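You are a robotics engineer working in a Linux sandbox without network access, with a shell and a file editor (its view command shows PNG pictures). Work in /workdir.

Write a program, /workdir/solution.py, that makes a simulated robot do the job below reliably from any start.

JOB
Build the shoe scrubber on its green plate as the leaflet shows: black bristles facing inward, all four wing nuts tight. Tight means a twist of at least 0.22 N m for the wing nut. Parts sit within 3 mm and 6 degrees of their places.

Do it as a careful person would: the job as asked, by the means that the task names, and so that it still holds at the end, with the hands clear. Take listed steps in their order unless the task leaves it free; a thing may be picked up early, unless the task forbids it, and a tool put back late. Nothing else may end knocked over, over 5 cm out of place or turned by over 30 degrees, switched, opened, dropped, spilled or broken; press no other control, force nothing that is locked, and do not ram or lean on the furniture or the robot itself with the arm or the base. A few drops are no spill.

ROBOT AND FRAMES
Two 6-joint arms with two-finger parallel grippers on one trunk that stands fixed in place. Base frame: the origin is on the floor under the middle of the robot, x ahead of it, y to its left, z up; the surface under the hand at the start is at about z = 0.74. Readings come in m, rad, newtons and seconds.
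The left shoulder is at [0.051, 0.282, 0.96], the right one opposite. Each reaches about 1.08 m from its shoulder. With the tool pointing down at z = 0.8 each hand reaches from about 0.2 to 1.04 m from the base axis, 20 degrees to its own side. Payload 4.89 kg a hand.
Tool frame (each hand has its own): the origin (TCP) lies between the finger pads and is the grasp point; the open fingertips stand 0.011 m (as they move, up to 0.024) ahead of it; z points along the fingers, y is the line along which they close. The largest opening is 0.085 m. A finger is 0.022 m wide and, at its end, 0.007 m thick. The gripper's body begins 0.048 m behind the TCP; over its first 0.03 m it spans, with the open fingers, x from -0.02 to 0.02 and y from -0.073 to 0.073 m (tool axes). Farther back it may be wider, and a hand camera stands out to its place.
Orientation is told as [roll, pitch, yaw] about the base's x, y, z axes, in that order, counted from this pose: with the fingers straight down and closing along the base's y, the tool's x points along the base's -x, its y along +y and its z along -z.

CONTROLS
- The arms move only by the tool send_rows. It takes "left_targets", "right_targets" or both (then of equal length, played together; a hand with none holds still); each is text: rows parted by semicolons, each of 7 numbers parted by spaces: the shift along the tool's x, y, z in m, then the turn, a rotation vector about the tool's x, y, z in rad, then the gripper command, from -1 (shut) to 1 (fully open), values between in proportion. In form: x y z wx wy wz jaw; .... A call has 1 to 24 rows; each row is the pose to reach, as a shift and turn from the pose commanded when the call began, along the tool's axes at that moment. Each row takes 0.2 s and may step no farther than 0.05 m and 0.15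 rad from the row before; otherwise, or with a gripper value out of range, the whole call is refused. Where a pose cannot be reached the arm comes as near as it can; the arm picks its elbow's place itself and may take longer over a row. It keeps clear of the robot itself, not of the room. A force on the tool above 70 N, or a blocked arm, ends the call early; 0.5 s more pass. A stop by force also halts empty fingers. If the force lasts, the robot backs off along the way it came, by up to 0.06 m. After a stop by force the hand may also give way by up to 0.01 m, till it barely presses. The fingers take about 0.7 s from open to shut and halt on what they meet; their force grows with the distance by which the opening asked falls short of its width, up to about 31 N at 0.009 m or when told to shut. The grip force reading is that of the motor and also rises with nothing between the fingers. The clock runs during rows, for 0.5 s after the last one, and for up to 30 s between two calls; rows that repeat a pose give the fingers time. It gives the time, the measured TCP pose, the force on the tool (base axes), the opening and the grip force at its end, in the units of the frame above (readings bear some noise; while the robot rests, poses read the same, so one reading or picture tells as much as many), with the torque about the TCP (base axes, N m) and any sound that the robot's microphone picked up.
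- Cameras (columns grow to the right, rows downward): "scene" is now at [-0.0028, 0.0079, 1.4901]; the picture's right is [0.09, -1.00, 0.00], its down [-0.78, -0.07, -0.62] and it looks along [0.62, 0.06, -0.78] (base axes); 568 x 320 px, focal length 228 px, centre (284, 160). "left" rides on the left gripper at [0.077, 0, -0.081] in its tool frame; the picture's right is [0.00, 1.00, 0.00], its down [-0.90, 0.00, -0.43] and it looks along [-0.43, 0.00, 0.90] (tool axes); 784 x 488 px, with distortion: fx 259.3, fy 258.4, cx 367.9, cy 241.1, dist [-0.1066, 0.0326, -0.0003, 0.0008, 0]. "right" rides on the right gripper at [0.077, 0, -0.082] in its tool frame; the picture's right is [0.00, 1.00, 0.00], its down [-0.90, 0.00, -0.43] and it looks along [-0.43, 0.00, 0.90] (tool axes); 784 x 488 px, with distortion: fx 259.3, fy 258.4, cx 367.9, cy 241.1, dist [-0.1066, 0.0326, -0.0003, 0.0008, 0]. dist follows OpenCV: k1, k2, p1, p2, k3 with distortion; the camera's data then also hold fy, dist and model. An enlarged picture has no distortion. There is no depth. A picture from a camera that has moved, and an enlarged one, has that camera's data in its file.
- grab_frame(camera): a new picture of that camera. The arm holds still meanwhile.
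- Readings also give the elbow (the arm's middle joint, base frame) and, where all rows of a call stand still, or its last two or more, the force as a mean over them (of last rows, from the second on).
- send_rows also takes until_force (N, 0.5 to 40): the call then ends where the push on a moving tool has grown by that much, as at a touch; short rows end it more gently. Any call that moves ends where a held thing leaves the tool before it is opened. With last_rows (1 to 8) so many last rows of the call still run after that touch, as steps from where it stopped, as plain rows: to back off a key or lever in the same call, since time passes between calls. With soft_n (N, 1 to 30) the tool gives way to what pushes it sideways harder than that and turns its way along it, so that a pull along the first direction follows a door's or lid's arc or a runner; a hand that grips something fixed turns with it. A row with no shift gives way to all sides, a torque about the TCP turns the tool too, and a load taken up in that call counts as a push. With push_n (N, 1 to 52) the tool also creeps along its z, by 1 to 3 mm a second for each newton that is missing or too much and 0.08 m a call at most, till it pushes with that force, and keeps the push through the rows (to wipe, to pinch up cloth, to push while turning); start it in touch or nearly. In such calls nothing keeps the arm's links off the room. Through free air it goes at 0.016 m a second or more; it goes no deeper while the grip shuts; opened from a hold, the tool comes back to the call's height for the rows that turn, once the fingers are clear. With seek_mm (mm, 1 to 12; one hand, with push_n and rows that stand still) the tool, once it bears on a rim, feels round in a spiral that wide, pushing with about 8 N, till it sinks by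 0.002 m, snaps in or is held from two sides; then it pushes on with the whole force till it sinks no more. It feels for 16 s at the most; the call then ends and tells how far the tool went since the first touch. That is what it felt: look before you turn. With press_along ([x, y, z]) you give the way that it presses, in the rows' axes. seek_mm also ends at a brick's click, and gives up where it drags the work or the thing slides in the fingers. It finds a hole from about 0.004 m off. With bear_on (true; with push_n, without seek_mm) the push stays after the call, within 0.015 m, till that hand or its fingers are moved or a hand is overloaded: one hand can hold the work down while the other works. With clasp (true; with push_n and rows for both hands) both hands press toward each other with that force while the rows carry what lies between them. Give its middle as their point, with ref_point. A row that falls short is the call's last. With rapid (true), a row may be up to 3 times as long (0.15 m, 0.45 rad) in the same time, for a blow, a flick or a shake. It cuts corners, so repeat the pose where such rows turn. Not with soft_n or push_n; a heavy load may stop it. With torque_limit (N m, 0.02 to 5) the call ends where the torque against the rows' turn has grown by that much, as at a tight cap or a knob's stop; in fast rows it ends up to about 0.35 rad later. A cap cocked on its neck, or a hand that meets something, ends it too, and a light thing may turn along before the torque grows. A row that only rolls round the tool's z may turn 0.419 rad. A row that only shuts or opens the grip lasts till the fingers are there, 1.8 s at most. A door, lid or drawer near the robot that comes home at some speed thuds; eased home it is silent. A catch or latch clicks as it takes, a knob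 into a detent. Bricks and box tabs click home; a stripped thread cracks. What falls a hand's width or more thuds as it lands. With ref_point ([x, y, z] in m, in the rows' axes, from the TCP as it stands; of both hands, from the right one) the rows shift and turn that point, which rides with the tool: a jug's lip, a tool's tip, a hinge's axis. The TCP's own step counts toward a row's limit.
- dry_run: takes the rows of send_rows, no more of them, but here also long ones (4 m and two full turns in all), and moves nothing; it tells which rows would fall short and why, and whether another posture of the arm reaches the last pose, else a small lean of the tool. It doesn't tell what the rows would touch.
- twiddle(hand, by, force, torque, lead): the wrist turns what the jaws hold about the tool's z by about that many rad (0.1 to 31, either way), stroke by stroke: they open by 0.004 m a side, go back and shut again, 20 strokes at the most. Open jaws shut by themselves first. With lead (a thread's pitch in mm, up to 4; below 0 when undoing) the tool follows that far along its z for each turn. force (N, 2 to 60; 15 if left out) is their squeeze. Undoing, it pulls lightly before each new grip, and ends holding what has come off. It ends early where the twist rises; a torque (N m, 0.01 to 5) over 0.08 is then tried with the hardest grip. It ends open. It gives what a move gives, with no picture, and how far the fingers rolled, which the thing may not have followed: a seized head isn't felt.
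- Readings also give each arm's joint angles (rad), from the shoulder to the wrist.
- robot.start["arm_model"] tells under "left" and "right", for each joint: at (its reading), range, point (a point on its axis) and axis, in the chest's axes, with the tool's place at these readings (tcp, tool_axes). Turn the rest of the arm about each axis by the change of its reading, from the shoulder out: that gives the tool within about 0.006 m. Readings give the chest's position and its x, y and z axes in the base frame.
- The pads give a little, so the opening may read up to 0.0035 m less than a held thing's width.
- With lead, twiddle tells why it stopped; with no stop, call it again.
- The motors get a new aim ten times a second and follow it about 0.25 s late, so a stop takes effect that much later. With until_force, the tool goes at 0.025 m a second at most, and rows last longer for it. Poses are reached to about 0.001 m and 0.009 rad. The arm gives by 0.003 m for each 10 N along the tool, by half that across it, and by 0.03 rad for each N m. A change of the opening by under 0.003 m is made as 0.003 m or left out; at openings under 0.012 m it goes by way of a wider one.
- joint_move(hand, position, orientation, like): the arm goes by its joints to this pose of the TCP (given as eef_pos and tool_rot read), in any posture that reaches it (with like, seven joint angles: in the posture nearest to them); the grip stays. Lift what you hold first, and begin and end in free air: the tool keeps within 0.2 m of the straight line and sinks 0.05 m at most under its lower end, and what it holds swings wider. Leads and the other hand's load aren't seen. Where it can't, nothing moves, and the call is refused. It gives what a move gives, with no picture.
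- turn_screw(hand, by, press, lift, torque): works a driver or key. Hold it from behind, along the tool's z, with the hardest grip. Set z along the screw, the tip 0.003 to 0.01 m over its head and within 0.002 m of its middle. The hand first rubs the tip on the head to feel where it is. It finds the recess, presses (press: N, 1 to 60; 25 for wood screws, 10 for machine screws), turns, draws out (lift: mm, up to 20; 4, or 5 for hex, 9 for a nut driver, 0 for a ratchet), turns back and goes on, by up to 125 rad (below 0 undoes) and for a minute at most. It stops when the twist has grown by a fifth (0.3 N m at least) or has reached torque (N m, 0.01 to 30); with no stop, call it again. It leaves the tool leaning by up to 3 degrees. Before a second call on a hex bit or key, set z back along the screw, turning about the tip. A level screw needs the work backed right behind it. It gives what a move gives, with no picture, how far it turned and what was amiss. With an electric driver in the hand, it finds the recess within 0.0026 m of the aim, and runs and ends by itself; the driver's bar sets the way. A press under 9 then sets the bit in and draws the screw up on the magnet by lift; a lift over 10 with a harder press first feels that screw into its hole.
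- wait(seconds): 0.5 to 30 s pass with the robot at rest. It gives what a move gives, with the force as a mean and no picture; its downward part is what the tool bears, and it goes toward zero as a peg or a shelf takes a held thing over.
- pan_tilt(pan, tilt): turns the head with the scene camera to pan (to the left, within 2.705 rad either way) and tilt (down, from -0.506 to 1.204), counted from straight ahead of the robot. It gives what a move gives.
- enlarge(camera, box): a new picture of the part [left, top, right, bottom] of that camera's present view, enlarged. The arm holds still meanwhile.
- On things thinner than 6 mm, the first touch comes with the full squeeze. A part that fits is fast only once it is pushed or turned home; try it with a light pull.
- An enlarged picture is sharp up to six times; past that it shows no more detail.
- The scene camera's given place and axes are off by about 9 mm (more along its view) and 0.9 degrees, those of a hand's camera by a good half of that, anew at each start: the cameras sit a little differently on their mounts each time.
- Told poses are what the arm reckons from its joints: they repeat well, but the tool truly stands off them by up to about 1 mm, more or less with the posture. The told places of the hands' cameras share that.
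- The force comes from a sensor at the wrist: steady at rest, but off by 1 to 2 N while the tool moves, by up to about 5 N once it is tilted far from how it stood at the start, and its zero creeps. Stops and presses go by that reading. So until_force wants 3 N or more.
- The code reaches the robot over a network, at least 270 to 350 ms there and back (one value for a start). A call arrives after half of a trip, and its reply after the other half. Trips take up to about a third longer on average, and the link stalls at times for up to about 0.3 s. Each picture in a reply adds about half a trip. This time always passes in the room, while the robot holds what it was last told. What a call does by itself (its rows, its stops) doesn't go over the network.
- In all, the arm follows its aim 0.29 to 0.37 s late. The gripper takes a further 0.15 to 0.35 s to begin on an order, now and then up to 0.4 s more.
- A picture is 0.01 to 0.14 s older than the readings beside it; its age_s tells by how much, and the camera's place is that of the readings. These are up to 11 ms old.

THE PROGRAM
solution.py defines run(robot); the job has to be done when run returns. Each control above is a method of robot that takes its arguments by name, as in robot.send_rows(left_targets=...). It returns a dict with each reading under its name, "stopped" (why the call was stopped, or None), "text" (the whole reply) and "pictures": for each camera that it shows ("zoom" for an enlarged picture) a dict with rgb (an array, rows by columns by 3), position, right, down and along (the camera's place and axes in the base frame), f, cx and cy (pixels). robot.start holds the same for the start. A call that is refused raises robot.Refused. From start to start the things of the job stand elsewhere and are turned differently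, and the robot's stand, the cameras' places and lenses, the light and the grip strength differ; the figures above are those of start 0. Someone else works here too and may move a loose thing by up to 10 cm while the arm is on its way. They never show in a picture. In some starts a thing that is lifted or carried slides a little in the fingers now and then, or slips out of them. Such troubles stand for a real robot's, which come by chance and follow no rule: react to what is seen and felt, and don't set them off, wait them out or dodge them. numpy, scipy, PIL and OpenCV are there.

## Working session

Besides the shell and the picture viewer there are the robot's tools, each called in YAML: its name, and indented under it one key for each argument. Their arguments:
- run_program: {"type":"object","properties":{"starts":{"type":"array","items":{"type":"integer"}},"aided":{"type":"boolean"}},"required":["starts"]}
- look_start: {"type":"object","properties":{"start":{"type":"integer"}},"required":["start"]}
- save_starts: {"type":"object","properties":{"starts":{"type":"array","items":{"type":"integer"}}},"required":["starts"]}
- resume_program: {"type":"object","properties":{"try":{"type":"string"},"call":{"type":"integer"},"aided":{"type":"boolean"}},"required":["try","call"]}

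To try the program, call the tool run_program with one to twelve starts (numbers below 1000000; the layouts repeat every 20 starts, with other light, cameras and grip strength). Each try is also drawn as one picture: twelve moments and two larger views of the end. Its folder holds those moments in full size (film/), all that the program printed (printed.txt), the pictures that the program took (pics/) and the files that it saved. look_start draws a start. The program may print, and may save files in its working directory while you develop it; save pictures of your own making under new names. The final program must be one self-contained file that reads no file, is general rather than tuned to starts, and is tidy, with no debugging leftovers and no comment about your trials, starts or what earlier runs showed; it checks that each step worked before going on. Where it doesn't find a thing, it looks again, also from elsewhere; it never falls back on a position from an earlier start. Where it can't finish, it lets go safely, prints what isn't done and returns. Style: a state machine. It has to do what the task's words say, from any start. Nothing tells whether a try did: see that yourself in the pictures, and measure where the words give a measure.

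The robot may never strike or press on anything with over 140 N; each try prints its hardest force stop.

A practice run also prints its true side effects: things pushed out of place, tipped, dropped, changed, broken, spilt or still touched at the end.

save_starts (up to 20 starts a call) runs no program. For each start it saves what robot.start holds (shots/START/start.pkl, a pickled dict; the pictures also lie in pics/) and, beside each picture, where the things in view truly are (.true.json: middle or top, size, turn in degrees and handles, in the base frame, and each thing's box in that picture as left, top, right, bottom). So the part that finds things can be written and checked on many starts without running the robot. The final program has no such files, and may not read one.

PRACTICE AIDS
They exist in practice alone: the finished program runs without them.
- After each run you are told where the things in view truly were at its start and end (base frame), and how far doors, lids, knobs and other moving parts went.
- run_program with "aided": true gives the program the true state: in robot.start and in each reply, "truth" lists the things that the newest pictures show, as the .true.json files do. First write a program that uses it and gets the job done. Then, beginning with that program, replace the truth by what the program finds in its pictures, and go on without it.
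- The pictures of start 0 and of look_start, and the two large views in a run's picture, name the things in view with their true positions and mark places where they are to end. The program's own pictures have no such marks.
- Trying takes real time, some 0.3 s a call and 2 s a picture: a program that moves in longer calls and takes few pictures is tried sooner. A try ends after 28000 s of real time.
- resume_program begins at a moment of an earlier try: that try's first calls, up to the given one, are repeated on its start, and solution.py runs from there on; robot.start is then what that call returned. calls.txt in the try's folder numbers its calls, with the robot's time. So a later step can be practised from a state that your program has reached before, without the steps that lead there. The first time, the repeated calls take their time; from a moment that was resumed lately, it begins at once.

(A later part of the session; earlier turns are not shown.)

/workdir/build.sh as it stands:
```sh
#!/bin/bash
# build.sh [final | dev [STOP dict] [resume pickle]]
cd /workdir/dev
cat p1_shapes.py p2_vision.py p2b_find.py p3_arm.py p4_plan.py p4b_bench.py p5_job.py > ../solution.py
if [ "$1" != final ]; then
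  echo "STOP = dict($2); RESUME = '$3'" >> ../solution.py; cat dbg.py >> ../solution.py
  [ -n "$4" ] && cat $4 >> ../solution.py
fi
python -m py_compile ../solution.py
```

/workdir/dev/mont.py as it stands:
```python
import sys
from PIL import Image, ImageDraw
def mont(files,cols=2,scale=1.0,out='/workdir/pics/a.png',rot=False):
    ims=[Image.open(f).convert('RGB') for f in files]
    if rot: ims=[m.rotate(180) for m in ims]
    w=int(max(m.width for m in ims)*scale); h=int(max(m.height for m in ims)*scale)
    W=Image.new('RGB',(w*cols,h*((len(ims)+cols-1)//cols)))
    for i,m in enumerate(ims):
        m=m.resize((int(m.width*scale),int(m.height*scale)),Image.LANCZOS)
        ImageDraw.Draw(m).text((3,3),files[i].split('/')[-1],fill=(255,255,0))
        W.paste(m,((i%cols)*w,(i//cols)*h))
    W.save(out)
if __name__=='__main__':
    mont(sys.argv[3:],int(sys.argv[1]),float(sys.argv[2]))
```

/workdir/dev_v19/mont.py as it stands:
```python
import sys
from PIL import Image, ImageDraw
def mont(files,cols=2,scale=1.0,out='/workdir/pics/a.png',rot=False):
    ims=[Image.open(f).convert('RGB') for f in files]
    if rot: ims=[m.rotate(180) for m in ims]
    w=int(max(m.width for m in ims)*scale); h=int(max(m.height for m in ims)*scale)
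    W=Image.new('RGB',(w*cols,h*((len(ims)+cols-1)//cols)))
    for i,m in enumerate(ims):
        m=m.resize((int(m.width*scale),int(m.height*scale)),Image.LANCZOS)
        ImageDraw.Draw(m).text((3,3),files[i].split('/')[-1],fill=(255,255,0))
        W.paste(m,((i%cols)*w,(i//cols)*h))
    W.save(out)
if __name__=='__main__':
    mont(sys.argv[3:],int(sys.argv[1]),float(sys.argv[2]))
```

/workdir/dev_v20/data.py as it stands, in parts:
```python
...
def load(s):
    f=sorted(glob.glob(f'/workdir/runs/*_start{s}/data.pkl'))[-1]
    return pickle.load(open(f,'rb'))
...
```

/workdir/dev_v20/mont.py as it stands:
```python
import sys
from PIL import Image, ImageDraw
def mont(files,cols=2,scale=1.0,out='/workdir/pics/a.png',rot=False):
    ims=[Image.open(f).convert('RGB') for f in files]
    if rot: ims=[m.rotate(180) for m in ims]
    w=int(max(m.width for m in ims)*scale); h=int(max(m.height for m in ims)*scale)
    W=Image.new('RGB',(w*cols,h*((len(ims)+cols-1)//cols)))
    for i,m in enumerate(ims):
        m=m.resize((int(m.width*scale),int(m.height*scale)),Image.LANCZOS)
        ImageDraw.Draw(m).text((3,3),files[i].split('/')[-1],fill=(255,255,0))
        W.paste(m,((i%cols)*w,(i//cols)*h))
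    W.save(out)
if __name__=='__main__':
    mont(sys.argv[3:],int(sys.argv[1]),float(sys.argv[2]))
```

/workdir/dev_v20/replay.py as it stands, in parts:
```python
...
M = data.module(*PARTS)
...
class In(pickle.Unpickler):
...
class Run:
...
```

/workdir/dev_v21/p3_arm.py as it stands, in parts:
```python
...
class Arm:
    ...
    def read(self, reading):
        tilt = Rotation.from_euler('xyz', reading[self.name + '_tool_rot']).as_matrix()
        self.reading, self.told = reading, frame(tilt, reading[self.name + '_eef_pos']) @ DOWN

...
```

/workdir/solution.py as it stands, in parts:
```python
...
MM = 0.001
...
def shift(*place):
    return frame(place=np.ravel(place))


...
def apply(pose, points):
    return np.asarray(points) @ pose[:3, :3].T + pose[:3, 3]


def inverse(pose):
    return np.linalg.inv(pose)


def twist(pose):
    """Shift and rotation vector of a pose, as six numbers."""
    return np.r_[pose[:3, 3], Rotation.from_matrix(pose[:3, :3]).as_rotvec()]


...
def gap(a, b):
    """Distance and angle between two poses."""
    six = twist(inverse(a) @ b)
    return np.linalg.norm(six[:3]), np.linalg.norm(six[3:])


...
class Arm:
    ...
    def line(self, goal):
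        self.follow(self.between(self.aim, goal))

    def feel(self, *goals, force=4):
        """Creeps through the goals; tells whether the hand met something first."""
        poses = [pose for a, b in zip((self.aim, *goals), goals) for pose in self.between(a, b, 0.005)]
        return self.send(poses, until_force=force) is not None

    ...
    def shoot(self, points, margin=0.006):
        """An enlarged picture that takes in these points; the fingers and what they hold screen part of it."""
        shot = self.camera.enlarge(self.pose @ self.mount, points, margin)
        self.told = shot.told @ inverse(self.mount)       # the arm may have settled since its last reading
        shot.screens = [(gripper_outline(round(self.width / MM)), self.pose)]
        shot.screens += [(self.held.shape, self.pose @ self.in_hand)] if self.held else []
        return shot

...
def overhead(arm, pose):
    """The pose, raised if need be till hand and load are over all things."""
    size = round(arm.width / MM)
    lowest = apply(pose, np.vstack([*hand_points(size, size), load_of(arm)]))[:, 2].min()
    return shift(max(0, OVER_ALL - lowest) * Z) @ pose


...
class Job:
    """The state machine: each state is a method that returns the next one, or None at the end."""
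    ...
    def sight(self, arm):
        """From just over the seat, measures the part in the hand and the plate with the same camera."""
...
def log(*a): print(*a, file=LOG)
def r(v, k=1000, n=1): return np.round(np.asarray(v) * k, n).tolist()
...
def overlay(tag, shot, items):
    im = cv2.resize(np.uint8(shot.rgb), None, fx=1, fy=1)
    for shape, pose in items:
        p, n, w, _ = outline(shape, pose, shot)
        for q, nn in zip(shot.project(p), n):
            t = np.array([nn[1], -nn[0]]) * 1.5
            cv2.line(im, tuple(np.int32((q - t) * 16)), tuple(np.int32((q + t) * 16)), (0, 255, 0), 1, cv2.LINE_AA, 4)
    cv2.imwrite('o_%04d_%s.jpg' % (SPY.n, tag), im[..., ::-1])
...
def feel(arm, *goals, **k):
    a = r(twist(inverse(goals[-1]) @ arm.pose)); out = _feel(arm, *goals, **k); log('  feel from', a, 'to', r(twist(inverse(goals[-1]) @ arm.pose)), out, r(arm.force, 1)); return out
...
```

```bash
cd /workdir; cat dev/t20.py; grep -h "calibrate [0-9]" runs/02[03]_start*/log.txt | awk '{print $NF}' | paste - - | tr '\n' ';'; echo; n=$(grep -n "scraper bar does not go home" runs/023_start45/log.txt | head -1 | cut -d: -f1); sed -n $((n-45)),${n}p runs/023_start45/log.txt | cut -c1-190
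```

```text
import sys, re
for s in sys.argv[2:]:
    text = open('/workdir/runs/%s/log.txt' % s).read(); kind = None
    for b in re.split(r'\n(?=[a-z_]+ #)', text):
        for m in re.finditer(r'plan (.*?) \[.*?price \S+ (left|right)', b): kind, arm = m.groups()
        if b.startswith('insert') and kind.startswith(sys.argv[1]):
            print(s[4:], b.split('\n')[0].split()[1], arm)
            for a in b.split('  held ')[1:][:3]:
                L = a.split('\n'); pl = re.findall(r'plate share (\S+) moved (\[.*?\]) (\[.*?\])', a)
                print('   ', re.sub(r' at .*tilt \d+ err', ' err', L[0])[11:], '|', pl[0][1] if pl else '', pl[-1][2] if pl else '', '|', re.findall(r'to (\[.*?\])', a)[:1])
0.27	0.51;0.3	0.22;0.34	0.41;0.28	0.38;0.26	0.33;0.34	0.39;0.23	0.36;0.3	0.45;0.3	0.51;0.3	0.27;0.26	0.27;0.32	0.41;0.36	0.39;0.18	0.45;0.37	0.36;0.26	0.25;0.37	0.41;
  plan scraper bar [847.0, 358.0, 767.0] price 3.8 left  tool z [-0.0, -0.0, -1.0] lean 0
  plan scraper bar [771.0, -420.0, 766.0] price 3.5 right  tool z [0.0, -0.0, -1.0] lean 0
inspect #144 t=351 cpu=72 mem=337
  examine scraper bar q 0.88 moved 1.1 at [772.0, -420.0, 766.0] tilt 0 err [1.8, -0.2, -0.4] true tilt 0
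  plan scraper bar [772.0, -420.0, 766.0] price 3.5 right  tool z [-0.0, 0.0, -1.0] lean 0
pick #150 t=369 cpu=73 mem=337
  jaws 85.2 85.3
  feel from [-0.7, -0.2, -37.0, 2.0, 0.0, 0.6] to [-0.4, 0.3, 0.0, 2.0, 0.0, 0.6] False [0.4, -0.9, -0.9]
  settle scraper bar q 0.97 moved [-0.2, -0.0, -0.0] at [772.0, -420.0, 766.0] tilt 0 err [1.6, -0.2, -0.4] true tilt 0
  jaws 24.0 24.4
  feel from [-0.6, 0.3, -50.2, 0.9, -0.2, 5.2] to [0.2, 0.2, 0.1, 0.9, -0.2, 5.2] False [-0.6, -0.9, -0.5]
  jaws 0 4.0
  feel from [0.1, 0.1, 15.0, -0.3, -0.7, -5.5] to [0.0, 0.0, -0.1, -0.3, 0.3, -3.5] False [0.3, -0.7, -3.7]
carry #158 t=387 cpu=74 mem=337
insert #158 t=387 cpu=74 mem=337
  held True share 0.97 off [-0.0, -0.1, -0.1, 2.7, 24.3, 3.4] w 4.0 at [681.0, -44.0, 879.0] tilt 1 err [0.4, -0.5, -0.5] true tilt 0
  plate share 0.87 moved [-6.5] [0.4, -0.5, 0.2] at [736.0, -47.0, 788.0] tilt 0 err [1.4, -0.7, -1.1] true tilt 0
  plate share 0.86 moved [-0.0] [-0.1, -0.0, 0.0] at [736.0, -47.0, 788.0] tilt 0 err [1.3, -0.7, -1.1] true tilt 0
  feel from [-2.4, -0.3, -108.7, 0.6, 1.3, -1.5] to [-1.9, 0.5, -83.5, 0.6, 8.3, -1.5] True [-0.1, -1.2, -2.6]
  feel from [0.4, -0.1, 26.5, 0.0, 0.0, 0.0] to [0.4, -0.1, 0.4, 0.0, -7.0, -0.0] False [-0.3, -0.5, -3.0]
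  held True share 0.97 off [0.0, -0.1, -0.1, 3.0, 41.3, 3.4] w 4.0 at [681.0, -44.0, 879.0] tilt 1 err [0.3, 0.2, -0.7] true tilt 1
  plate share 0.92 moved [0.1] [0.1, 0.0, 0.0] at [736.0, -47.0, 788.0] tilt 0 err [1.5, -0.7, -1.2] true tilt 0
  plate share 0.87 moved [0.0] [-0.1, -0.1, -0.0] at [736.0, -47.0, 788.0] tilt 0 err [1.4, -0.8, -1.2] true tilt 0
  feel from [-4.0, -0.1, -108.5, 0.8, -3.7, -3.4] to [-3.9, -0.0, -84.8, -0.1, 2.3, -1.4] True [-0.5, -0.5, -2.5]
  feel from [0.9, -0.1, 24.2, -0.0, -0.0, -0.0] to [0.9, -0.2, -0.1, 1.0, 0.0, 0.0] False [-0.1, -0.5, -2.4]
  held True share 0.97 off [-0.0, -0.1, -0.1, 2.2, 55.9, 3.4] w 4.0 at [681.0, -45.0, 880.0] tilt 1 err [1.0, -0.7, -1.2] true tilt 1
  plate share 0.90 moved [-0.2] [-0.2, -0.0, 0.1] at [736.0, -47.0, 788.0] tilt 0 err [1.2, -0.8, -1.2] true tilt 0
  plate share 0.89 moved [-0.0] [-0.1, -0.0, -0.0] at [736.0, -47.0, 788.0] tilt 0 err [1.1, -0.8, -1.2] true tilt 0
  feel from [-6.2, -0.0, -108.9, -2.0, 1.9, -1.6] to [-4.7, 0.3, -83.1, -2.0, 1.9, -1.6] True [-0.5, -0.4, -2.7]
  feel from [1.4, -0.1, 25.8, 0.0, 0.0, -0.0] to [0.0, 0.3, 0.2, 1.0, -6.0, -0.0] False [0.0, -0.7, -3.5]
  held True share 0.98 off [-0.1, -0.1, -0.2, 2.6, 69.6, 4.4] w 4.0 at [680.0, -45.0, 879.0] tilt 1 err [0.3, -0.6, -0.5] true tilt 0
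  plate share 0.91 moved [0.4] [0.2, 0.1, 0.1] at [736.0, -47.0, 788.0] tilt 0 err [1.3, -0.8, -1.1] true tilt 0
  plate share 0.89 moved [-0.0] [-0.1, -0.1, -0.0] at [736.0, -47.0, 788.0] tilt 0 err [1.2, -0.8, -1.1] true tilt 0
  feel from [-7.7, 0.5, -108.5, 0.0, 3.6, 8.7] to [-6.0, 0.1, -83.1, -0.7, -2.3, -1.3] True [-0.2, -0.8, -2.5]
  feel from [1.8, -0.1, 25.4, 0.0, 0.0, 0.0] to [-0.1, 0.0, 0.2, -0.9, -1.0, 1.0] False [0.3, -0.2, -3.4]
  held True share 0.96 off [-0.1, -0.1, -0.2, 2.8, 80.6, 4.9] w 4.0 at [681.0, -44.0, 879.0] tilt 1 err [1.3, -0.3, -0.6] true tilt 0
  plate share 0.90 moved [-0.2] [0.4, 0.1, -0.0] at [737.0, -47.0, 788.0] tilt 0 err [1.6, -0.7, -1.3] true tilt 0
  plate share 0.89 moved [-0.0] [-0.0, -0.1, 0.0] at [737.0, -47.0, 788.0] tilt 0 err [1.5, -0.8, -1.3] true tilt 0
  feel from [-8.8, 0.3, -107.8, 2.7, 3.6, 2.0] to [-6.6, 0.2, -83.1, 2.7, 3.6, 2.0] True [0.3, -1.0, -2.4]
  feel from [2.0, 0.0, 25.7, 0.0, 0.0, 0.0] to [0.1, -0.4, 0.6, 0.0, -5.0, 0.0] False [0.6, -1.2, -3.7]
  held True share 0.97 off [-0.2, -0.1, -0.3, 3.8, 92.1, 3.6] w 4.0 at [681.0, -44.0, 879.0] tilt 1 err [0.3, -0.5, -0.6] true tilt 0
  plate share 0.91 moved [0.2] [-0.2, 0.0, 0.0] at [736.0, -47.0, 788.0] tilt 0 err [1.3, -0.8, -1.2] true tilt 0
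  plate share 0.88 moved [-0.0] [-0.0, -0.0, 0.0] at [736.0, -47.0, 788.0] tilt 0 err [1.3, -0.8, -1.2] true tilt 0
  feel from [-9.6, 0.3, -108.1, -6.2, 3.1, 1.0] to [-7.2, 0.1, -81.1, 1.8, 3.1, 0.9] True [0.0, -1.3, -3.7]
  feel from [2.5, -0.1, 27.5, 0.0, 0.0, 0.0] to [-0.4, 0.3, 0.2, 0.0, -7.0, -0.0] False [-0.2, -0.4, -3.1]
  TROUBLE the scraper bar does not go home
```

```bash
cd /workdir; cat dev/x_grid.py; head -c 700 runs/023_start45/calls.txt; echo; sed -n 200,204p runs/023_start45/calls.txt | cut -c1-300; python - <<'E'
import glob, json
f = sorted(glob.glob('/workdir/runs/023_start45/pics/*.json'))[20]; print(f, open(f).read()[:900])
E
```

```text
_ls = leaflet_steps
def leaflet_steps(): return _ls()[4:5]
def insert(job):
    arm = job.arm
    job.seat = seat = min(job.open_seats, key=lambda seat: gap(job.plate.pose @ seat.pose, job.goal)[0])
    job.sight(arm); job.sight(arm)
    goal = shift(seat.drop * Z) @ job.goal
    tool = goal @ inverse(arm.in_hand)
    arm.line(overhead(arm, tool)); arm.line(shift(0.003 * Z) @ tool)
    holes = sorted([apply(goal, (x, 0, 0)) for x in (-0.083, 0.083)], key=lambda p: -(p - tool[:3, 3]) @ tool[:3, 0])
    overlay('hole', arm.shoot([holes[0], holes[0] + 0.03 * Z], 0.008), [(job.plate.shape, job.plate.pose), (arm.held.shape, arm.pose @ arm.in_hand)])
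    print(arm.name, 'tool x', r(tool[:3, 0], 1, 2), 'plate', r(twist(job.plate.pose)))
    for k, hole in enumerate(holes):
        way = unit(holes[1 - k] - hole); part = about(hole, 0.06 * np.cross(way, Z)) @ goal
        print('near' if k == 0 else 'far', '(rows: tool x -2.1..2.1; columns: tool y)')
        for dx in np.arange(-3, 4) * 0.7:
            line = []
            for dy in np.arange(-3, 4) * 0.7:
                at = shift((dx * tool[:3, 0] + dy * tool[:3, 1]) * MM) @ part @ inverse(arm.in_hand)
                arm.line(shift(0.003 * Z) @ at)
                hit = arm.feel(*(shift(0, 0, -h * MM) @ at for h in (-1, 0, 1, 2, 3, 4)), force=3)
                line.append('%4.1f' % ((at - arm.pose)[2, 3] * 1000) if hit else '  O ')
                arm.line(shift(0.004 * Z) @ at)
            job.measure_held(arm)
            print(' '.join(line))
    raise SystemExit
Job.insert = insert
1 3.1 s send_rows
2 6.2 s send_rows
3 7.6 s pan_tilt
4 7.9 s grab_frame
5 11.0 s send_rows
6 11.3 s enlarge
7 16.8 s send_rows
8 18.8 s send_rows
9 19.1 s enlarge
10 19.7 s enlarge
11 23.4 s send_rows
12 23.8 s enlarge
13 29.0 s send_rows
14 29.3 s enlarge
15 33.2 s send_rows
16 33.6 s enlarge
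17 38.4 s send_rows
18 38.7 s enlarge
19 43.3 s send_rows
20 43.6 s enlarge
21 46.5 s send_rows
22 47.1 s enlarge
23 53.2 s send_rows
24 58.3 s send_rows
25 60.3 s send_rows
26 60.6 s enlarge
27 61.2 s enlarge
28 64.9 s send_rows
29 65.2 s enlarge
30 70.3 s send_rows
31 70.7 s enlarge
32 75.0 s send_rows
33 75.3 s enlarge
34 79.9 s send_rows
35 80.3 s enlarge
36 84.9 s send_rows
37 85.3 s enlarge
38 91
200 449.7 s send_rows
201 451.3 s send_rows
202 452.4 s send_rows
203 454.0 s send_rows
204 455.2 s send_rows
/workdir/runs/023_start45/pics/053_zoom.json {"position": [0.5265, 0.0735, 1.1368], "right": [0.0039, 1.0, 0.0004], "down": [0.9023, -0.0038, 0.4312], "along": [0.4312, -0.0013, -0.9023], "f": 475.7, "cx": 386.8, "cy": 439.6, "age_s": 0.037}
```

```bash
cd /workdir/runs/023_start45; ls o_016* o_015[89]*; cd /workdir/dev; python mont.py 2 1 $(ls /workdir/runs/023_start45/o_016[0-2]*)
```

```text
o_0160_held.jpg
o_0161_plate.jpg
o_0162_plate.jpg
o_0167_held.jpg
o_0168_plate.jpg
o_0169_plate.jpgls: cannot access 'o_015[89]*': No such file or directory
```

View /workdir/pics/a.png

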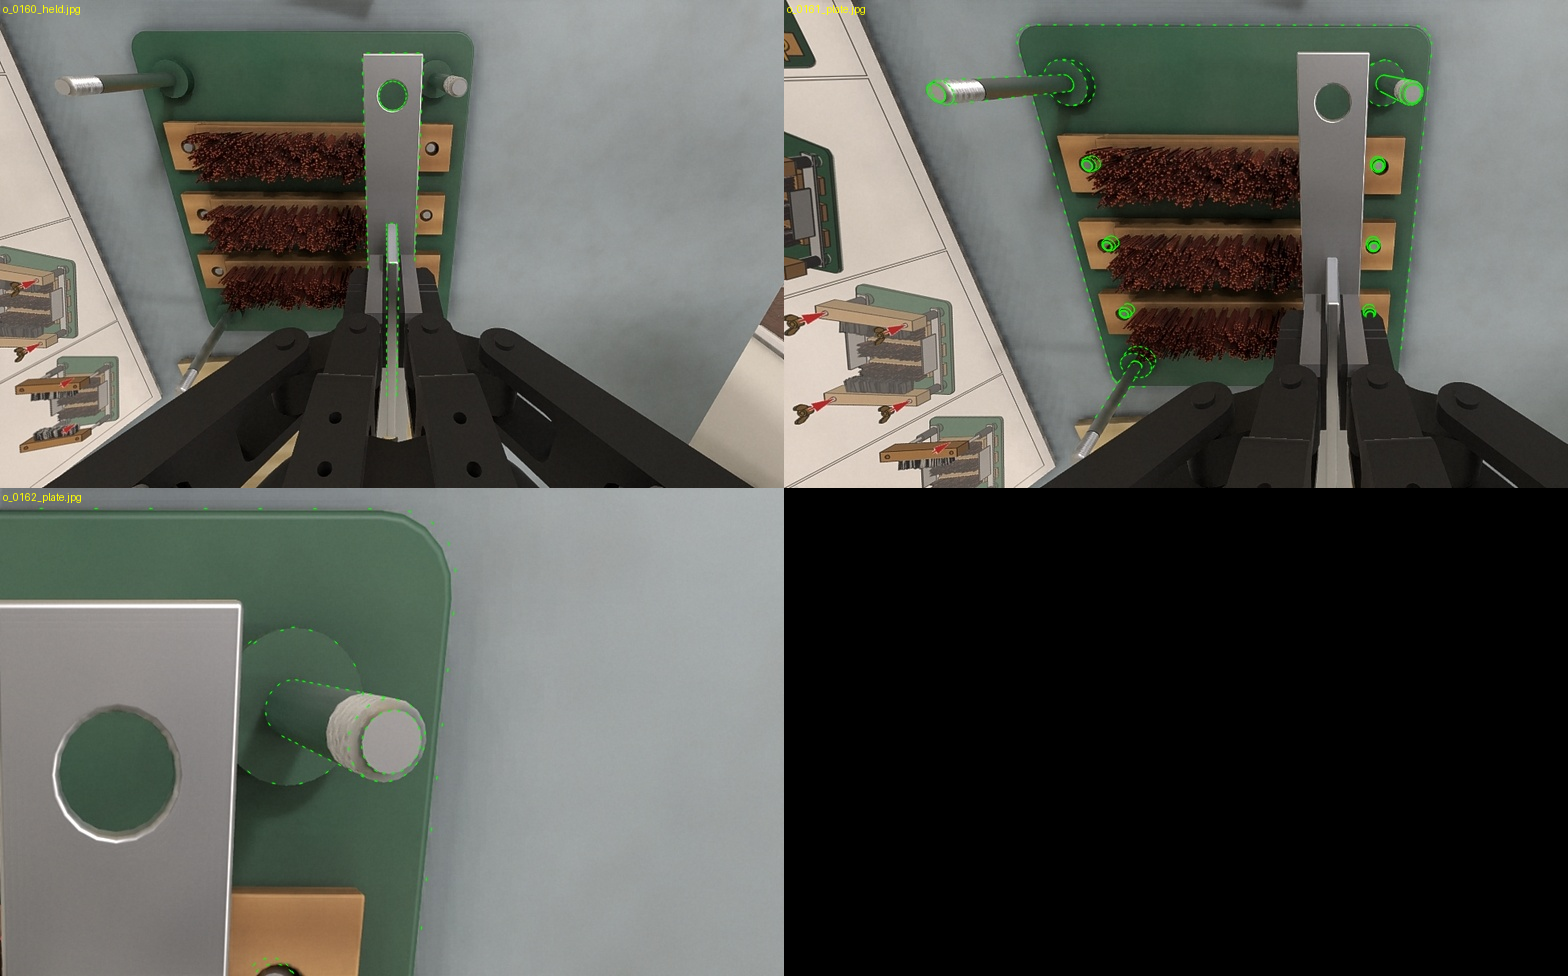

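```bash
cd /workdir; cat > dev/x_hole.py <<'E'
def insert(job):
    arm = job.arm
    job.seat = seat = min(job.open_seats, key=lambda seat: gap(job.plate.pose @ seat.pose, job.goal)[0])
    job.sight(arm)
    goal = shift(seat.drop * Z) @ job.goal
    tool = goal @ inverse(arm.in_hand)
    holes = sorted([apply(goal, (x, 0, 0)) for x in (-0.093, 0.093)], key=lambda p: -(p - tool[:3, 3]) @ tool[:3, 0])
    def look(tag):
        overlay(tag, arm.shoot([holes[0]], 0.008), [(job.plate.shape, job.plate.pose), (arm.held.shape, arm.pose @ arm.in_hand)])
        log(tag, r(twist(inverse(tool) @ arm.pose), 1000, 2), arm.reading[arm.name + '_joint angles'])
    arm.line(overhead(arm, tool)); look('a_over')
    arm.line(shift(0.003 * Z) @ tool); look('b_hover')
    for tag, way in (('c_fromx', X), ('d_from-x', -X), ('e_fromy', Y), ('f_from-y', -Y)):
        arm.line(shift(0.004 * Z + 0.03 * way) @ tool); arm.line(shift(0.003 * Z) @ tool); look(tag)
    arm.feel(*(shift(0, 0, -k * MM) @ tool for k in range(-2, 8))); look('g_touch')
    raise SystemExit
Job.insert = insert
E
ls runs/023_start45/s_015*; ./build.sh dev "choose=0" /workdir/runs/023_start45/s_0158_insert.pkl dev/x_hole.py 2>&1 || true; grep -c x_hole build.sh; tail -5 solution.py
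```

```text
runs/023_start45/s_0158_insert.pkl
cat: dev/x_hole.py: No such file or directory
0
            job.locate = locate
        else: job = Job(SPY)
        job.run()
    except SystemExit: pass
    except Exception: log(traceback.format_exc()); print(traceback.format_exc()[-600:])
```

```bash
cd /workdir; ./build.sh dev "choose=0" /workdir/runs/023_start45/s_0158_insert.pkl x_hole.py; tail -3 solution.py
```

```text
    arm.feel(*(shift(0, 0, -k * MM) @ tool for k in range(-2, 8))); look('g_touch')
    raise SystemExit
Job.insert = insert
```

resume_program:
  try: "023_start45"
  call: 158
  aided: true

```text
start 45: the program ran to its end; ended at 411 s after 22 calls; force stops 0; side effects: ss bar1 is still touched; picture: runs/024_start45/film.png
truly, at the start (base frame, m): green scrubber plate middle [0.735, -0.046, 0.789], turned -91.0 degrees; red bottom brush middle [0.778, 0.133, 0.769], turned -86.0 degrees; red bottom brush middle [0.774, 0.197, 0.769], turned -86.0 degrees; red bottom brush middle [0.769, 0.261, 0.769], turned -86.0 degrees; scraper bar middle [0.847, 0.357, 0.766], turned -160.0 degrees; black side brush middle [0.772, -0.245, 0.764], turned -102.0 degrees; scraper bar middle [0.77, -0.42, 0.766], turned 0.0 degrees; black side brush middle [0.872, -0.366, 0.764], turned 91.0 degrees; spacer sleeve middle [0.582, 0.196, 0.749], turned 93.0 degrees; spacer sleeve middle [0.664, 0.296, 0.764], turned -175.0 degrees; spacer sleeve middle [0.582, 0.176, 0.749], turned 98.0 degrees; spacer sleeve middle [0.636, 0.128, 0.764], turned -86.0 degrees; wing nut middle [0.57, -0.284, 0.748], turned -92.0 degrees; wing nut middle [0.553, -0.456, 0.748], turned 46.0 degrees; wing nut middle [0.534, -0.228, 0.748],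 turned -81.0 degrees; wing nut middle [0.612, -0.46, 0.748], turned -176.0 degrees
truly, at the end (base frame, m): green scrubber plate middle [0.735, -0.046, 0.789], turned -91.0 degrees; red bottom brush middle [0.734, -0.096, 0.77], turned -91.0 degrees; red bottom brush middle [0.737, 0.004, 0.77], turned -91.0 degrees; red bottom brush middle [0.736, -0.046, 0.77], turned -91.0 degrees; scraper bar middle [0.847, 0.357, 0.766], turned -160.0 degrees; black side brush middle [0.772, -0.245, 0.764], turned -102.0 degrees; scraper bar middle [0.651, -0.044, 0.852], turned 89.0 degrees; black side brush middle [0.872, -0.366, 0.764], turned 91.0 degrees; spacer sleeve middle [0.582, 0.196, 0.749], turned 93.0 degrees; spacer sleeve middle [0.664, 0.296, 0.764], turned -175.0 degrees; spacer sleeve middle [0.582, 0.176, 0.749], turned 98.0 degrees; spacer sleeve middle [0.636, 0.128, 0.764], turned -86.0 degrees; wing nut middle [0.57, -0.284, 0.748], turned -92.0 degrees; wing nut middle [0.553, -0.456, 0.748], turned 46.0 degrees; wing nut middle [0.534, -0.228, 0.748], turned -81.0 degrees; wing nut middle [0.612, -0.46, 0.748], turned -176.0 degrees
```

```bash
cd /workdir; cut -c1-200 runs/024_start45/log.txt; cd dev; python mont.py 3 0.66 $(ls /workdir/runs/024_start45/o_*_[a-g]_*)
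```

```text
  held True share 0.97 off [-0.0, -0.1, -0.1, 2.5, 24.4, 3.6] w 4.0 at [682.0, -44.0, 879.0] tilt 1 err [1.0, -0.3, -0.8] true tilt 0
  plate share 0.88 moved [-6.2] [0.5, -0.5, 0.1] at [736.0, -47.0, 788.0] tilt 0 err [1.5, -0.7, -1.2] true tilt 0
  plate share 0.86 moved [-0.0] [-0.1, 0.0, 0.0] at [736.0, -47.0, 788.0] tilt 0 err [1.4, -0.7, -1.2] true tilt 0
a_over [-1.92, 2.14, -24.85, 0.75, 1.36, 3.42] [0.33, 0.546, 0.0, 1.501, 2.058, 1.548, -1.22]
b_hover [-1.31, 1.94, -2.49, 0.46, 0.97, 2.97] [0.33, 0.572, 0.0, 1.524, 2.103, 1.548, -1.22]
c_fromx [-1.36, 2.27, -2.83, -0.64, 2.93, -5.1] [0.332, 0.572, 0.0, 1.522, 2.101, 1.55, -1.229]
d_from-x [-1.77, 1.9, -3.22, -4.12, 0.51, 3.26] [0.33, 0.572, 0.0, 1.518, 2.096, 1.545, -1.222]
e_fromy [-1.86, 2.41, -3.02, -4.15, 0.51, 3.14] [0.33, 0.572, 0.0, 1.52, 2.098, 1.546, -1.222]
f_from-y [-1.15, 1.56, -2.91, -4.33, 2.09, -5.05] [0.33, 0.574, 0.0, 1.518, 2.094, 1.548, -1.229]
  feel from [-1.3, 1.6, -9.9, -4.3, 2.1, -5.0] to [0.4, -0.7, -3.0, 2.5, 0.4, -1.0] True [0.9, -0.1, -3.9]
g_touch [-0.93, 1.4, 3.74, 0.21, 0.24, -1.54] [0.33, 0.581, 0.0, 1.529, 2.117, 1.548, -1.225]
```

View /workdir/pics/a.png

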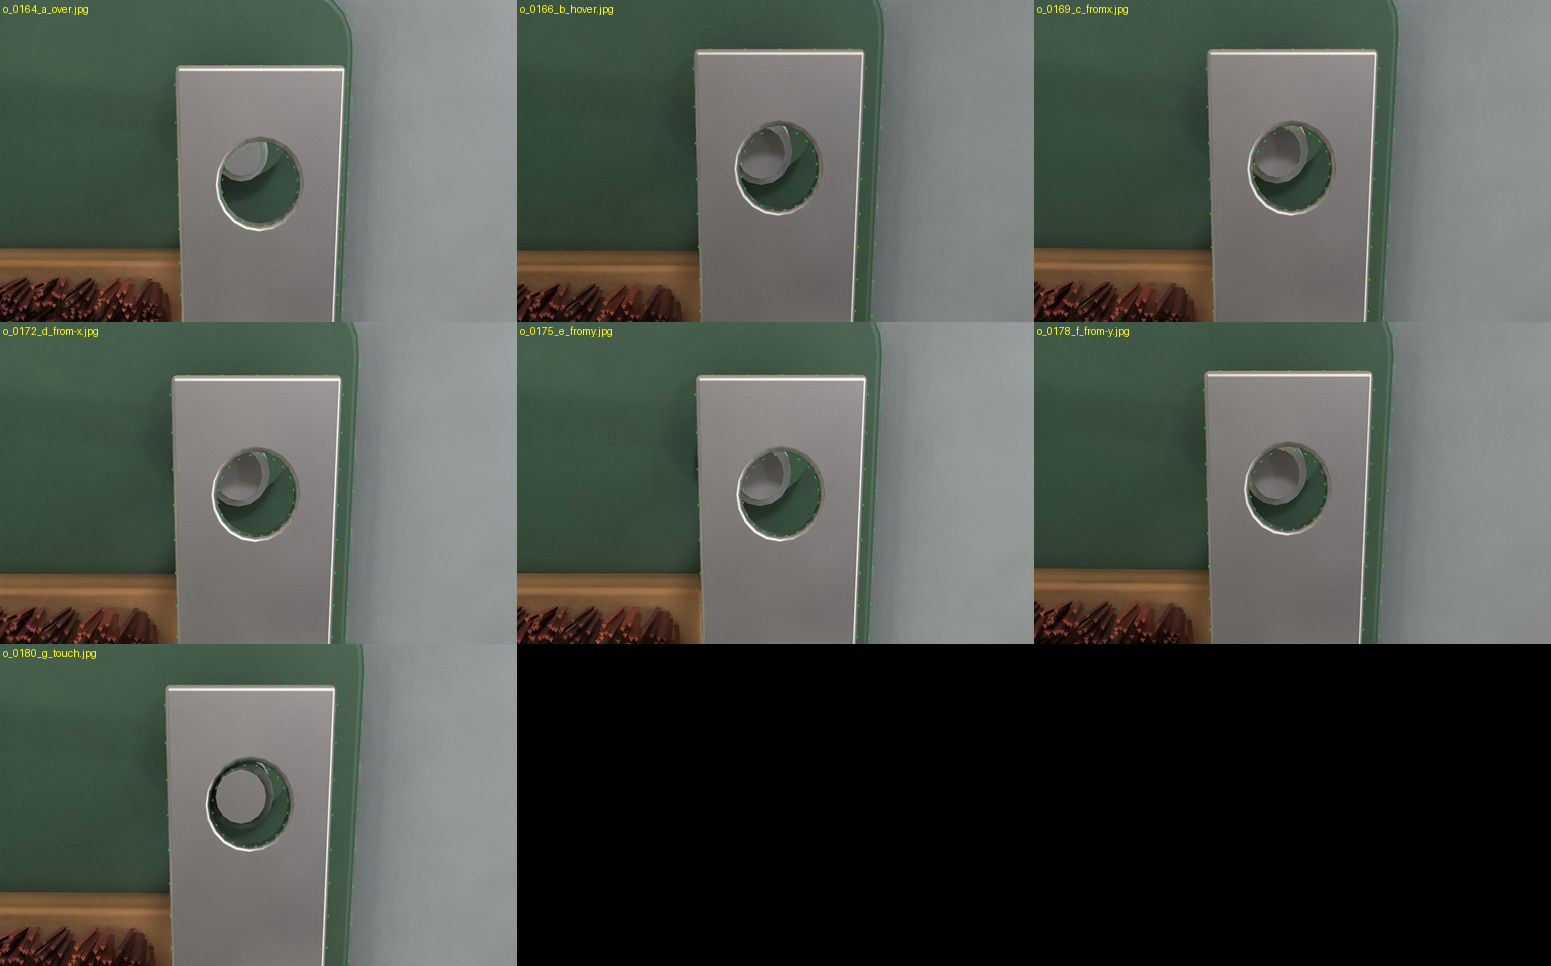

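```bash
cd /workdir/dev; cat > t27.py <<'E'
from replay import *
from scipy.spatial.transform import Rotation
for name in ('023_start45', '023_start52', '023_start42', '020_start23'):
    R = Run(name); print(name)
    for n, f in sorted(R.pickles.items()):
        if 'choose' not in f or n not in R.pics: continue
        job = In(open(f, 'rb')).load(); arm = job.arm
        if not arm: continue
        pic = arm.told.copy(); arm.read(arm.reading)
        print('  ', arm.name, 'tool frame', r(M.twist(M.inverse(arm.told) @ pic), 1000, 1), 'base', r((pic - arm.told)[:3, 3]), arm.reading[arm.name + '_joint angles'])
    print([r(M.twist(a.mount)) for a in job.arms])
E
python t27.py
```

```text
023_start45
   left tool frame [-0.2, -0.9, 0.2, -0.6, 1.3, 1.4] base [0.8, -0.5, -0.2] [0.482, 0.84, 0.0, 0.848, 1.688, 1.571, 1.285]
   left tool frame [0.1, -0.8, -0.1, -0.8, 1.4, -0.3] base [0.5, -0.6, 0.1] [0.426, 0.757, 0.0, 0.995, 1.751, 1.571, 1.223]
   left tool frame [-0.3, -0.4, -0.0, -0.3, 1.1, 1.5] base [0.5, -0.1, 0.0] [0.536, 0.939, 0.0, 0.66, 1.599, 1.566, 1.337]
   right tool frame [-0.5, 0.1, 0.1, 1.1, 0.9, 0.3] base [0.5, 0.1, -0.1] [-0.374, -0.089, 0.0, 1.881, 1.798, 1.567, -0.377]
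   left tool frame [-0.0, -0.4, 0.3, -1.2, 0.7, 0.3] base [0.3, -0.3, -0.3] [0.534, 0.649, 0.0, 1.15, 1.798, 1.564, 1.333]
   right tool frame [-0.4, 1.6, 0.1, -1.6, 0.5, -0.4] base [-0.8, 1.4, -0.1] [0.276, 0.81, 0.0, 0.871, 1.682, 1.573, -0.527]
   left tool frame [-0.0, -0.5, 0.2, -2.6, 1.6, 1.4] base [0.4, -0.3, -0.2] [0.372, 0.602, 0.0, 1.449, 2.047, 1.573, 1.171]
   left tool frame [-0.2, -0.2, 0.2, -0.6, 0.2, -0.7] base [0.3, 0.0, -0.2] [0.304, 0.976, 0.0, 0.77, 1.74, 1.571, 1.101]
   right tool frame [-0.2, -0.1, -0.4, -0.1, 2.4, 0.6] base [0.2, -0.1, 0.4] [-0.14, 0.182, 0.0, 1.592, 1.773, 1.571, -0.143]
   right tool frame [-0.4, 1.4, 0.0, -1.4, 1.1, 1.2] base [-0.7, 1.3, -0.0] [0.187, 0.841, 0.0, 1.023, 1.861, 1.571, -0.609]
   right tool frame [-0.2, 1.3, 0.1, -0.5, 0.8, -0.2] base [-0.8, 1.0, -0.1] [0.237, 0.496, 0.0, 1.623, 2.119, 1.566, -0.562]
   right tool frame [-0.3, 1.4, -0.0, 0.2, -0.2, 0.8] base [-0.8, 1.2, 0.1] [0.202, 0.504, 0.0, 1.307, 1.815, 1.569, -0.6]
   right tool frame [-0.4, 1.3, 0.1, -0.8, 1.0, 1.2] base [-0.7, 1.2, -0.1] [0.41, 0.709, 0.0, 0.97, 1.677, 1.573, -0.387]
   right tool frame [-0.5, 1.5, 0.1, 0.2, 0.8, -0.3] base [-0.7, 1.4, -0.1] [0.494, 0.663, 0.0, 1.183, 1.848, 1.576, -0.298]
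   right tool frame [-0.2, 1.4, 0.1, -0.2, 1.5, 0.5] base [-0.9, 1.1, -0.1] [0.236, 0.426, 0.0, 1.564, 1.995, 1.567, -0.565]
   right tool frame [-0.3, 1.5, 0.0, 0.1, 1.3, 0.3] base [-0.9, 1.3, -0.0] [0.183, 0.796, 0.0, 0.953, 1.751, 1.567, -0.611]
   left tool frame [-0.1, -0.9, -0.0, -0.9, 2.4, 0.5] base [0.7, -0.6, 0.0] [0.307, 0.944, 0.0, 0.682, 1.628, 1.573, 1.108]
[[76.4, 0.2, -82.5, -347.6, -349.8, 1541.6], [78.8, -0.4, -81.2, -348.1, -349.2, 1542.3]]
023_start52
   left tool frame [-0.7, 0.3, 0.2, 0.7, 0.5, -0.8] base [0.2, 0.7, -0.2] [0.393, 0.581, 0.0, 1.292, 1.873, 1.569, 1.196]
   left tool frame [-0.7, 0.2, 0.3, -0.5, -0.2, -0.3] base [0.4, 0.6, -0.3] [0.326, 0.52, 0.0, 1.391, 1.911, 1.574, 1.126]
   left tool frame [-0.5, 0.1, 0.1, -0.6, -0.9, -0.5] base [0.3, 0.5, -0.1] [0.456, 0.651, 0.0, 1.178, 1.826, 1.571, 1.26]
   right tool frame [-0.2, 0.0, -0.1, -0.4, 0.8, -0.6] base [0.2, 0.0, 0.1] [-0.175, -0.208, 0.0, 1.977, 1.773, 1.573, -0.176]
   left tool frame [-0.5, 0.3, 0.3, -0.3, 0.6, -0.6] base [0.2, 0.6, -0.3] [0.447, 0.415, 0.0, 1.52, 1.937, 1.573, 1.251]
   right tool frame [-0.3, 0.1, -0.1, -0.4, 0.4, -2.1] base [0.3, 0.1, 0.1] [0.033, 0.108, 0.0, 1.679, 1.787, 1.574, 0.033]
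   left tool frame [0.0, 0.0, 0.0, 0.0, 0.0, 0.0] base [0.0, 0.0, 0.0] [-0.609, -0.806, 0.0, 2.149, 1.342, 1.571, -0.609]
   left tool frame [-0.5, -0.1, 0.2, -0.1, 1.2, 0.0] base [0.4, 0.3, -0.2] [0.356, 0.754, 0.0, 0.972, 1.728, 1.571, 1.161]
   left tool frame [-0.5, 0.3, 0.1, 0.4, 0.1, -1.0] base [0.1, 0.5, -0.1] [0.201, 0.737, 0.0, 1.215, 1.951, 1.576, 0.997]
   left tool frame [-0.7, 0.3, 0.3, 0.6, 1.0, -1.4] base [0.3, 0.7, -0.3] [0.253, 0.412, 0.0, 1.752, 2.164, 1.574, 1.045]
   left tool frame [-0.6, 0.3, 0.3, 0.4, 0.4, -0.4] base [0.2, 0.7, -0.3] [0.522, 0.623, 0.0, 1.412, 2.035, 1.574, 1.325]
   left tool frame [-0.6, 0.2, 0.4, 0.1, 0.8, -1.1] base [0.3, 0.6, -0.4] [0.422, 0.967, 0.0, 0.789, 1.756, 1.571, 1.22]
   right tool frame [-0.0, -0.4, 0.2, -0.4, 0.2, -2.2] base [0.0, -0.4, -0.2] [-0.051, -0.056, 0.0, 1.85, 1.792, 1.571, -0.049]
   left tool frame [-0.3, 0.1, 0.3, -0.2, 0.5, -0.9] base [0.1, 0.3, -0.3] [0.29, 0.457, 0.0, 1.379, 1.84, 1.576, 1.091]
   right tool frame [-0.2, -0.5, 0.1, -1.0, 0.4, -0.8] base [0.2, -0.5, -0.1] [-0.178, -0.211, 0.0, 1.979, 1.77, 1.574, -0.182]
   left tool frame [-0.7, 0.1, 0.2, -0.2, 0.0, -0.0] base [0.4, 0.6, -0.2] [0.494, 0.672, 0.0, 1.038, 1.712, 1.573, 1.29]
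   left tool frame [-0.5, 0.2, 0.3, 1.2, 0.3, -0.7] base [0.2, 0.5, -0.3] [0.257, 0.342, 0.0, 1.682, 2.026, 1.576, 1.058]
   right tool frame [0.7, -1.1, -0.0, 0.5, -0.1, -0.3] base [0.3, -1.3, 0.0] [0.4, 0.445, 0.0, 1.532, 1.976, 1.564, -0.398]
   left tool frame [0.0, 0.0, 0.0, -0.0, -0.0, 0.0] base [0.0, 0.0, 0.0] [-0.606, -0.806, 0.0, 2.147, 1.342, 1.573, -0.607]
   left tool frame [-0.4, 0.1, 0.1, 0.3, 1.1, -0.5] base [0.2, 0.4, -0.1] [0.201, 0.689, 0.0, 1.143, 1.834, 1.571, 0.997]
   right tool frame [1.0, -0.9, 0.4, 0.7, -0.2, 0.2] base [-0.0, -1.4, -0.4] [0.318, 0.794, 0.0, 0.955, 1.742, 1.571, -0.478]
[[77.5, 0.6, -82.6, -350.3, -350.3, 1541.8], [76.0, -0.8, -81.3, -350.3, -349.3, 1542.7]]
023_start42
   left tool frame [0.0, 0.0, 0.0, 0.0, 0.0, 0.0] base [0.0, 0.0, 0.0] [-0.609, -0.806, 0.0, 2.149, 1.344, 1.571, -0.609]
   left tool frame [-0.0, 0.6, 0.0, 0.4, 1.7, -1.2] base [-0.5, 0.4, -0.0] [0.368, 0.565, 0.0, 1.316, 1.883, 1.571, 1.166]
   left tool frame [0.3, 0.8, 0.2, 0.3, 2.1, -0.6] base [-0.8, 0.3, -0.2] [0.401, 0.476, 0.0, 1.456, 1.929, 1.576, 1.199]
   left tool frame [0.4, 1.0, 0.1, -0.9, 1.6, -0.7] base [-1.0, 0.4, -0.1] [0.342, 0.67, 0.0, 1.145, 1.813, 1.576, 1.147]
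   left tool frame [0.3, 0.7, 0.0, 0.1, 1.0, -0.3] base [-0.7, 0.3, -0.0] [0.262, 0.456, 0.0, 1.456, 1.908, 1.576, 1.061]
   right tool frame [-0.0, -0.8, 0.3, -1.0, 0.6, -0.5] base [0.6, -0.5, -0.3] [0.361, 0.559, 0.0, 1.297, 1.857, 1.569, -0.44]
   left tool frame [0.3, 0.6, 0.1, 0.4, 0.8, -1.6] base [-0.6, 0.2, -0.1] [0.182, 0.742, 0.0, 1.204, 1.95, 1.573, 0.981]
   left tool frame [0.1, 0.9, 0.0, -1.4, 1.7, -0.4] base [-0.8, 0.6, -0.0] [0.255, 0.387, 0.0, 1.792, 2.182, 1.571, 1.056]
   left tool frame [0.1, 0.6, 0.2, -1.0, 1.1, -2.1] base [-0.5, 0.3, -0.2] [0.494, 0.595, 0.0, 1.461, 2.061, 1.567, 1.292]
   right tool frame [0.2, -0.8, -0.1, -0.0, 0.4, -0.8] base [0.5, -0.6, 0.1] [0.347, 0.925, 0.0, 0.867, 1.789, 1.573, -0.461]
   right tool frame [0.1, -1.1, -0.1, -0.6, 0.5, 0.0] base [0.7, -0.8, 0.1] [0.518, 0.492, 0.0, 1.328, 1.82, 1.571, -0.283]
   right tool frame [-0.1, -1.0, 0.0, -0.2, 1.9, -0.6] base [0.7, -0.6, -0.0] [0.431, 0.866, 0.0, 0.696, 1.56, 1.567, -0.367]
   right tool frame [0.1, -1.1, -0.0, -0.4, 2.6, -0.3] base [0.7, -0.8, 0.0] [0.426, 0.471, 0.0, 1.496, 1.969, 1.566, -0.368]
   left tool frame [0.2, 0.6, 0.1, -0.5, 2.2, -0.3] base [-0.6, 0.3, -0.1] [0.183, 0.698, 0.0, 1.126, 1.822, 1.571, 0.986]
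   left tool frame [0.1, 0.9, 0.1, 0.2, 2.2, -1.0] base [-0.7, 0.6, -0.1] [0.262, 0.319, 0.0, 1.716, 2.035, 1.574, 1.066]
   right tool frame [0.2, 0.1, -0.1, 0.1, 0.3, 0.2] base [-0.2, 0.1, 0.1] [0.056, 0.208, 0.0, 1.564, 1.77, 1.571, 0.058]
   right tool frame [-0.0, -1.2, 0.1, -0.0, 1.6, -0.1] base [0.9, -0.8, -0.1] [0.346, 0.888, 0.0, 0.787, 1.677, 1.567, -0.459]
[[77.5, -0.6, -82.2, -347.4, -350.6, 1541.8], [75.6, 0.7, -81.2, -347.0, -350.3, 1541.5]]
020_start23
   left tool frame [0.5, 0.2, -0.4, -3.2, -0.2, 1.4] base [-0.5, -0.2, 0.4] [0.414, 0.471, 0.0, 1.464, 1.937, 1.567, 1.208]
   left tool frame [0.1, 0.2, -0.6, -1.8, -1.5, 0.3] base [-0.2, 0.0, 0.6] [0.346, 0.405, 0.0, 1.56, 1.96, 1.571, 1.14]
   left tool frame [0.4, 0.2, -0.3, -1.4, -0.8, 1.5] base [-0.5, -0.1, 0.3] [0.475, 0.552, 0.0, 1.33, 1.876, 1.564, 1.269]
   left tool frame [0.4, 0.2, -0.4, -3.1, -0.3, -0.2] base [-0.4, -0.2, 0.4] [0.489, 0.326, 0.0, 1.642, 1.97, 1.571, 1.288]
   left tool frame [0.5, 0.2, -0.4, -2.1, -0.3, 0.4] base [-0.5, -0.2, 0.4] [0.363, 0.614, 0.0, 1.206, 1.824, 1.571, 1.168]
   left tool frame [0.3, 0.4, -0.2, -1.7, 0.6, 0.4] base [-0.5, 0.1, 0.2] [0.195, 0.595, 0.0, 1.457, 2.049, 1.569, 0.997]
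   left tool frame [0.1, 0.4, -0.6, -3.0, -0.9, -0.1] base [-0.4, 0.2, 0.6] [0.29, 0.302, 0.0, 1.915, 2.222, 1.578, 1.089]
   left tool frame [0.0, 0.0, 0.0, -0.0, 0.0, 0.0] base [0.0, 0.0, 0.0] [-0.611, -0.806, 0.0, 2.147, 1.34, 1.569, -0.609]
   left tool frame [0.4, 0.1, -0.3, -2.3, -0.7, 0.9] base [-0.4, -0.2, 0.3] [0.553, 0.562, 0.0, 1.517, 2.082, 1.571, 1.353]
   right tool frame [-0.8, -0.3, 0.5, -1.5, -0.3, -0.3] base [0.8, 0.3, -0.5] [0.354, 0.759, 0.0, 1.176, 1.936, 1.574, -0.443]
   right tool frame [-0.1, 0.2, 0.4, -0.3, 0.6, 0.1] base [0.1, 0.2, -0.4] [0.047, -0.042, 0.0, 1.843, 1.806, 1.567, 0.049]
   left tool frame [0.3, -0.3, -0.1, -2.0, 0.4, 1.6] base [-0.0, -0.4, 0.1] [0.293, 0.347, 0.0, 1.581, 1.925, 1.569, 1.096]
   right tool frame [-0.9, -0.5, 0.3, -1.2, -0.8, 0.6] base [0.9, 0.3, -0.3] [0.382, 0.435, 0.0, 1.408, 1.843, 1.567, -0.417]
   left tool frame [0.1, 0.1, -0.5, -2.5, 0.0, 1.2] base [-0.2, 0.0, 0.5] [0.291, 0.225, 0.0, 1.838, 2.065, 1.574, 1.093]
   right tool frame [-0.4, 0.3, 0.7, -0.1, -0.3, 0.4] base [0.4, 0.3, -0.7] [-0.284, -0.208, 0.0, 1.981, 1.775, 1.571, -0.288]
   left tool frame [-0.0, 0.0, 0.0, -0.0, -0.0, -0.0] base [0.0, 0.0, 0.0] [-0.613, -0.808, 0.0, 2.149, 1.337, 1.566, -0.613]
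   right tool frame [-0.8, -0.3, 0.1, -0.3, -1.3, 0.3] base [0.8, 0.4, -0.1] [0.421, 0.368, 0.0, 1.651, 2.026, 1.566, -0.379]
   left tool frame [0.4, 0.1, -0.4, -1.5, -0.7, 0.0] base [-0.4, -0.2, 0.4] [0.197, 0.532, 0.0, 1.398, 1.93, 1.569, 0.997]
   left tool frame [0.0, 0.0, 0.0, 0.0, -0.0, 0.0] base [0.0, 0.0, 0.0] [-0.613, -0.808, 0.0, 2.149, 1.342, 1.569, -0.611]
   right tool frame [-1.0, -0.5, 0.3, -1.3, 0.0, 1.3] base [1.0, 0.4, -0.3] [0.354, 0.714, 0.0, 1.096, 1.806, 1.573, -0.449]
[[77.1, -0.3, -81.9, -347.4, -348.2, 1541.2], [76.6, 1.1, -81.6, -347.3, -347.4, 1541.8]]
```

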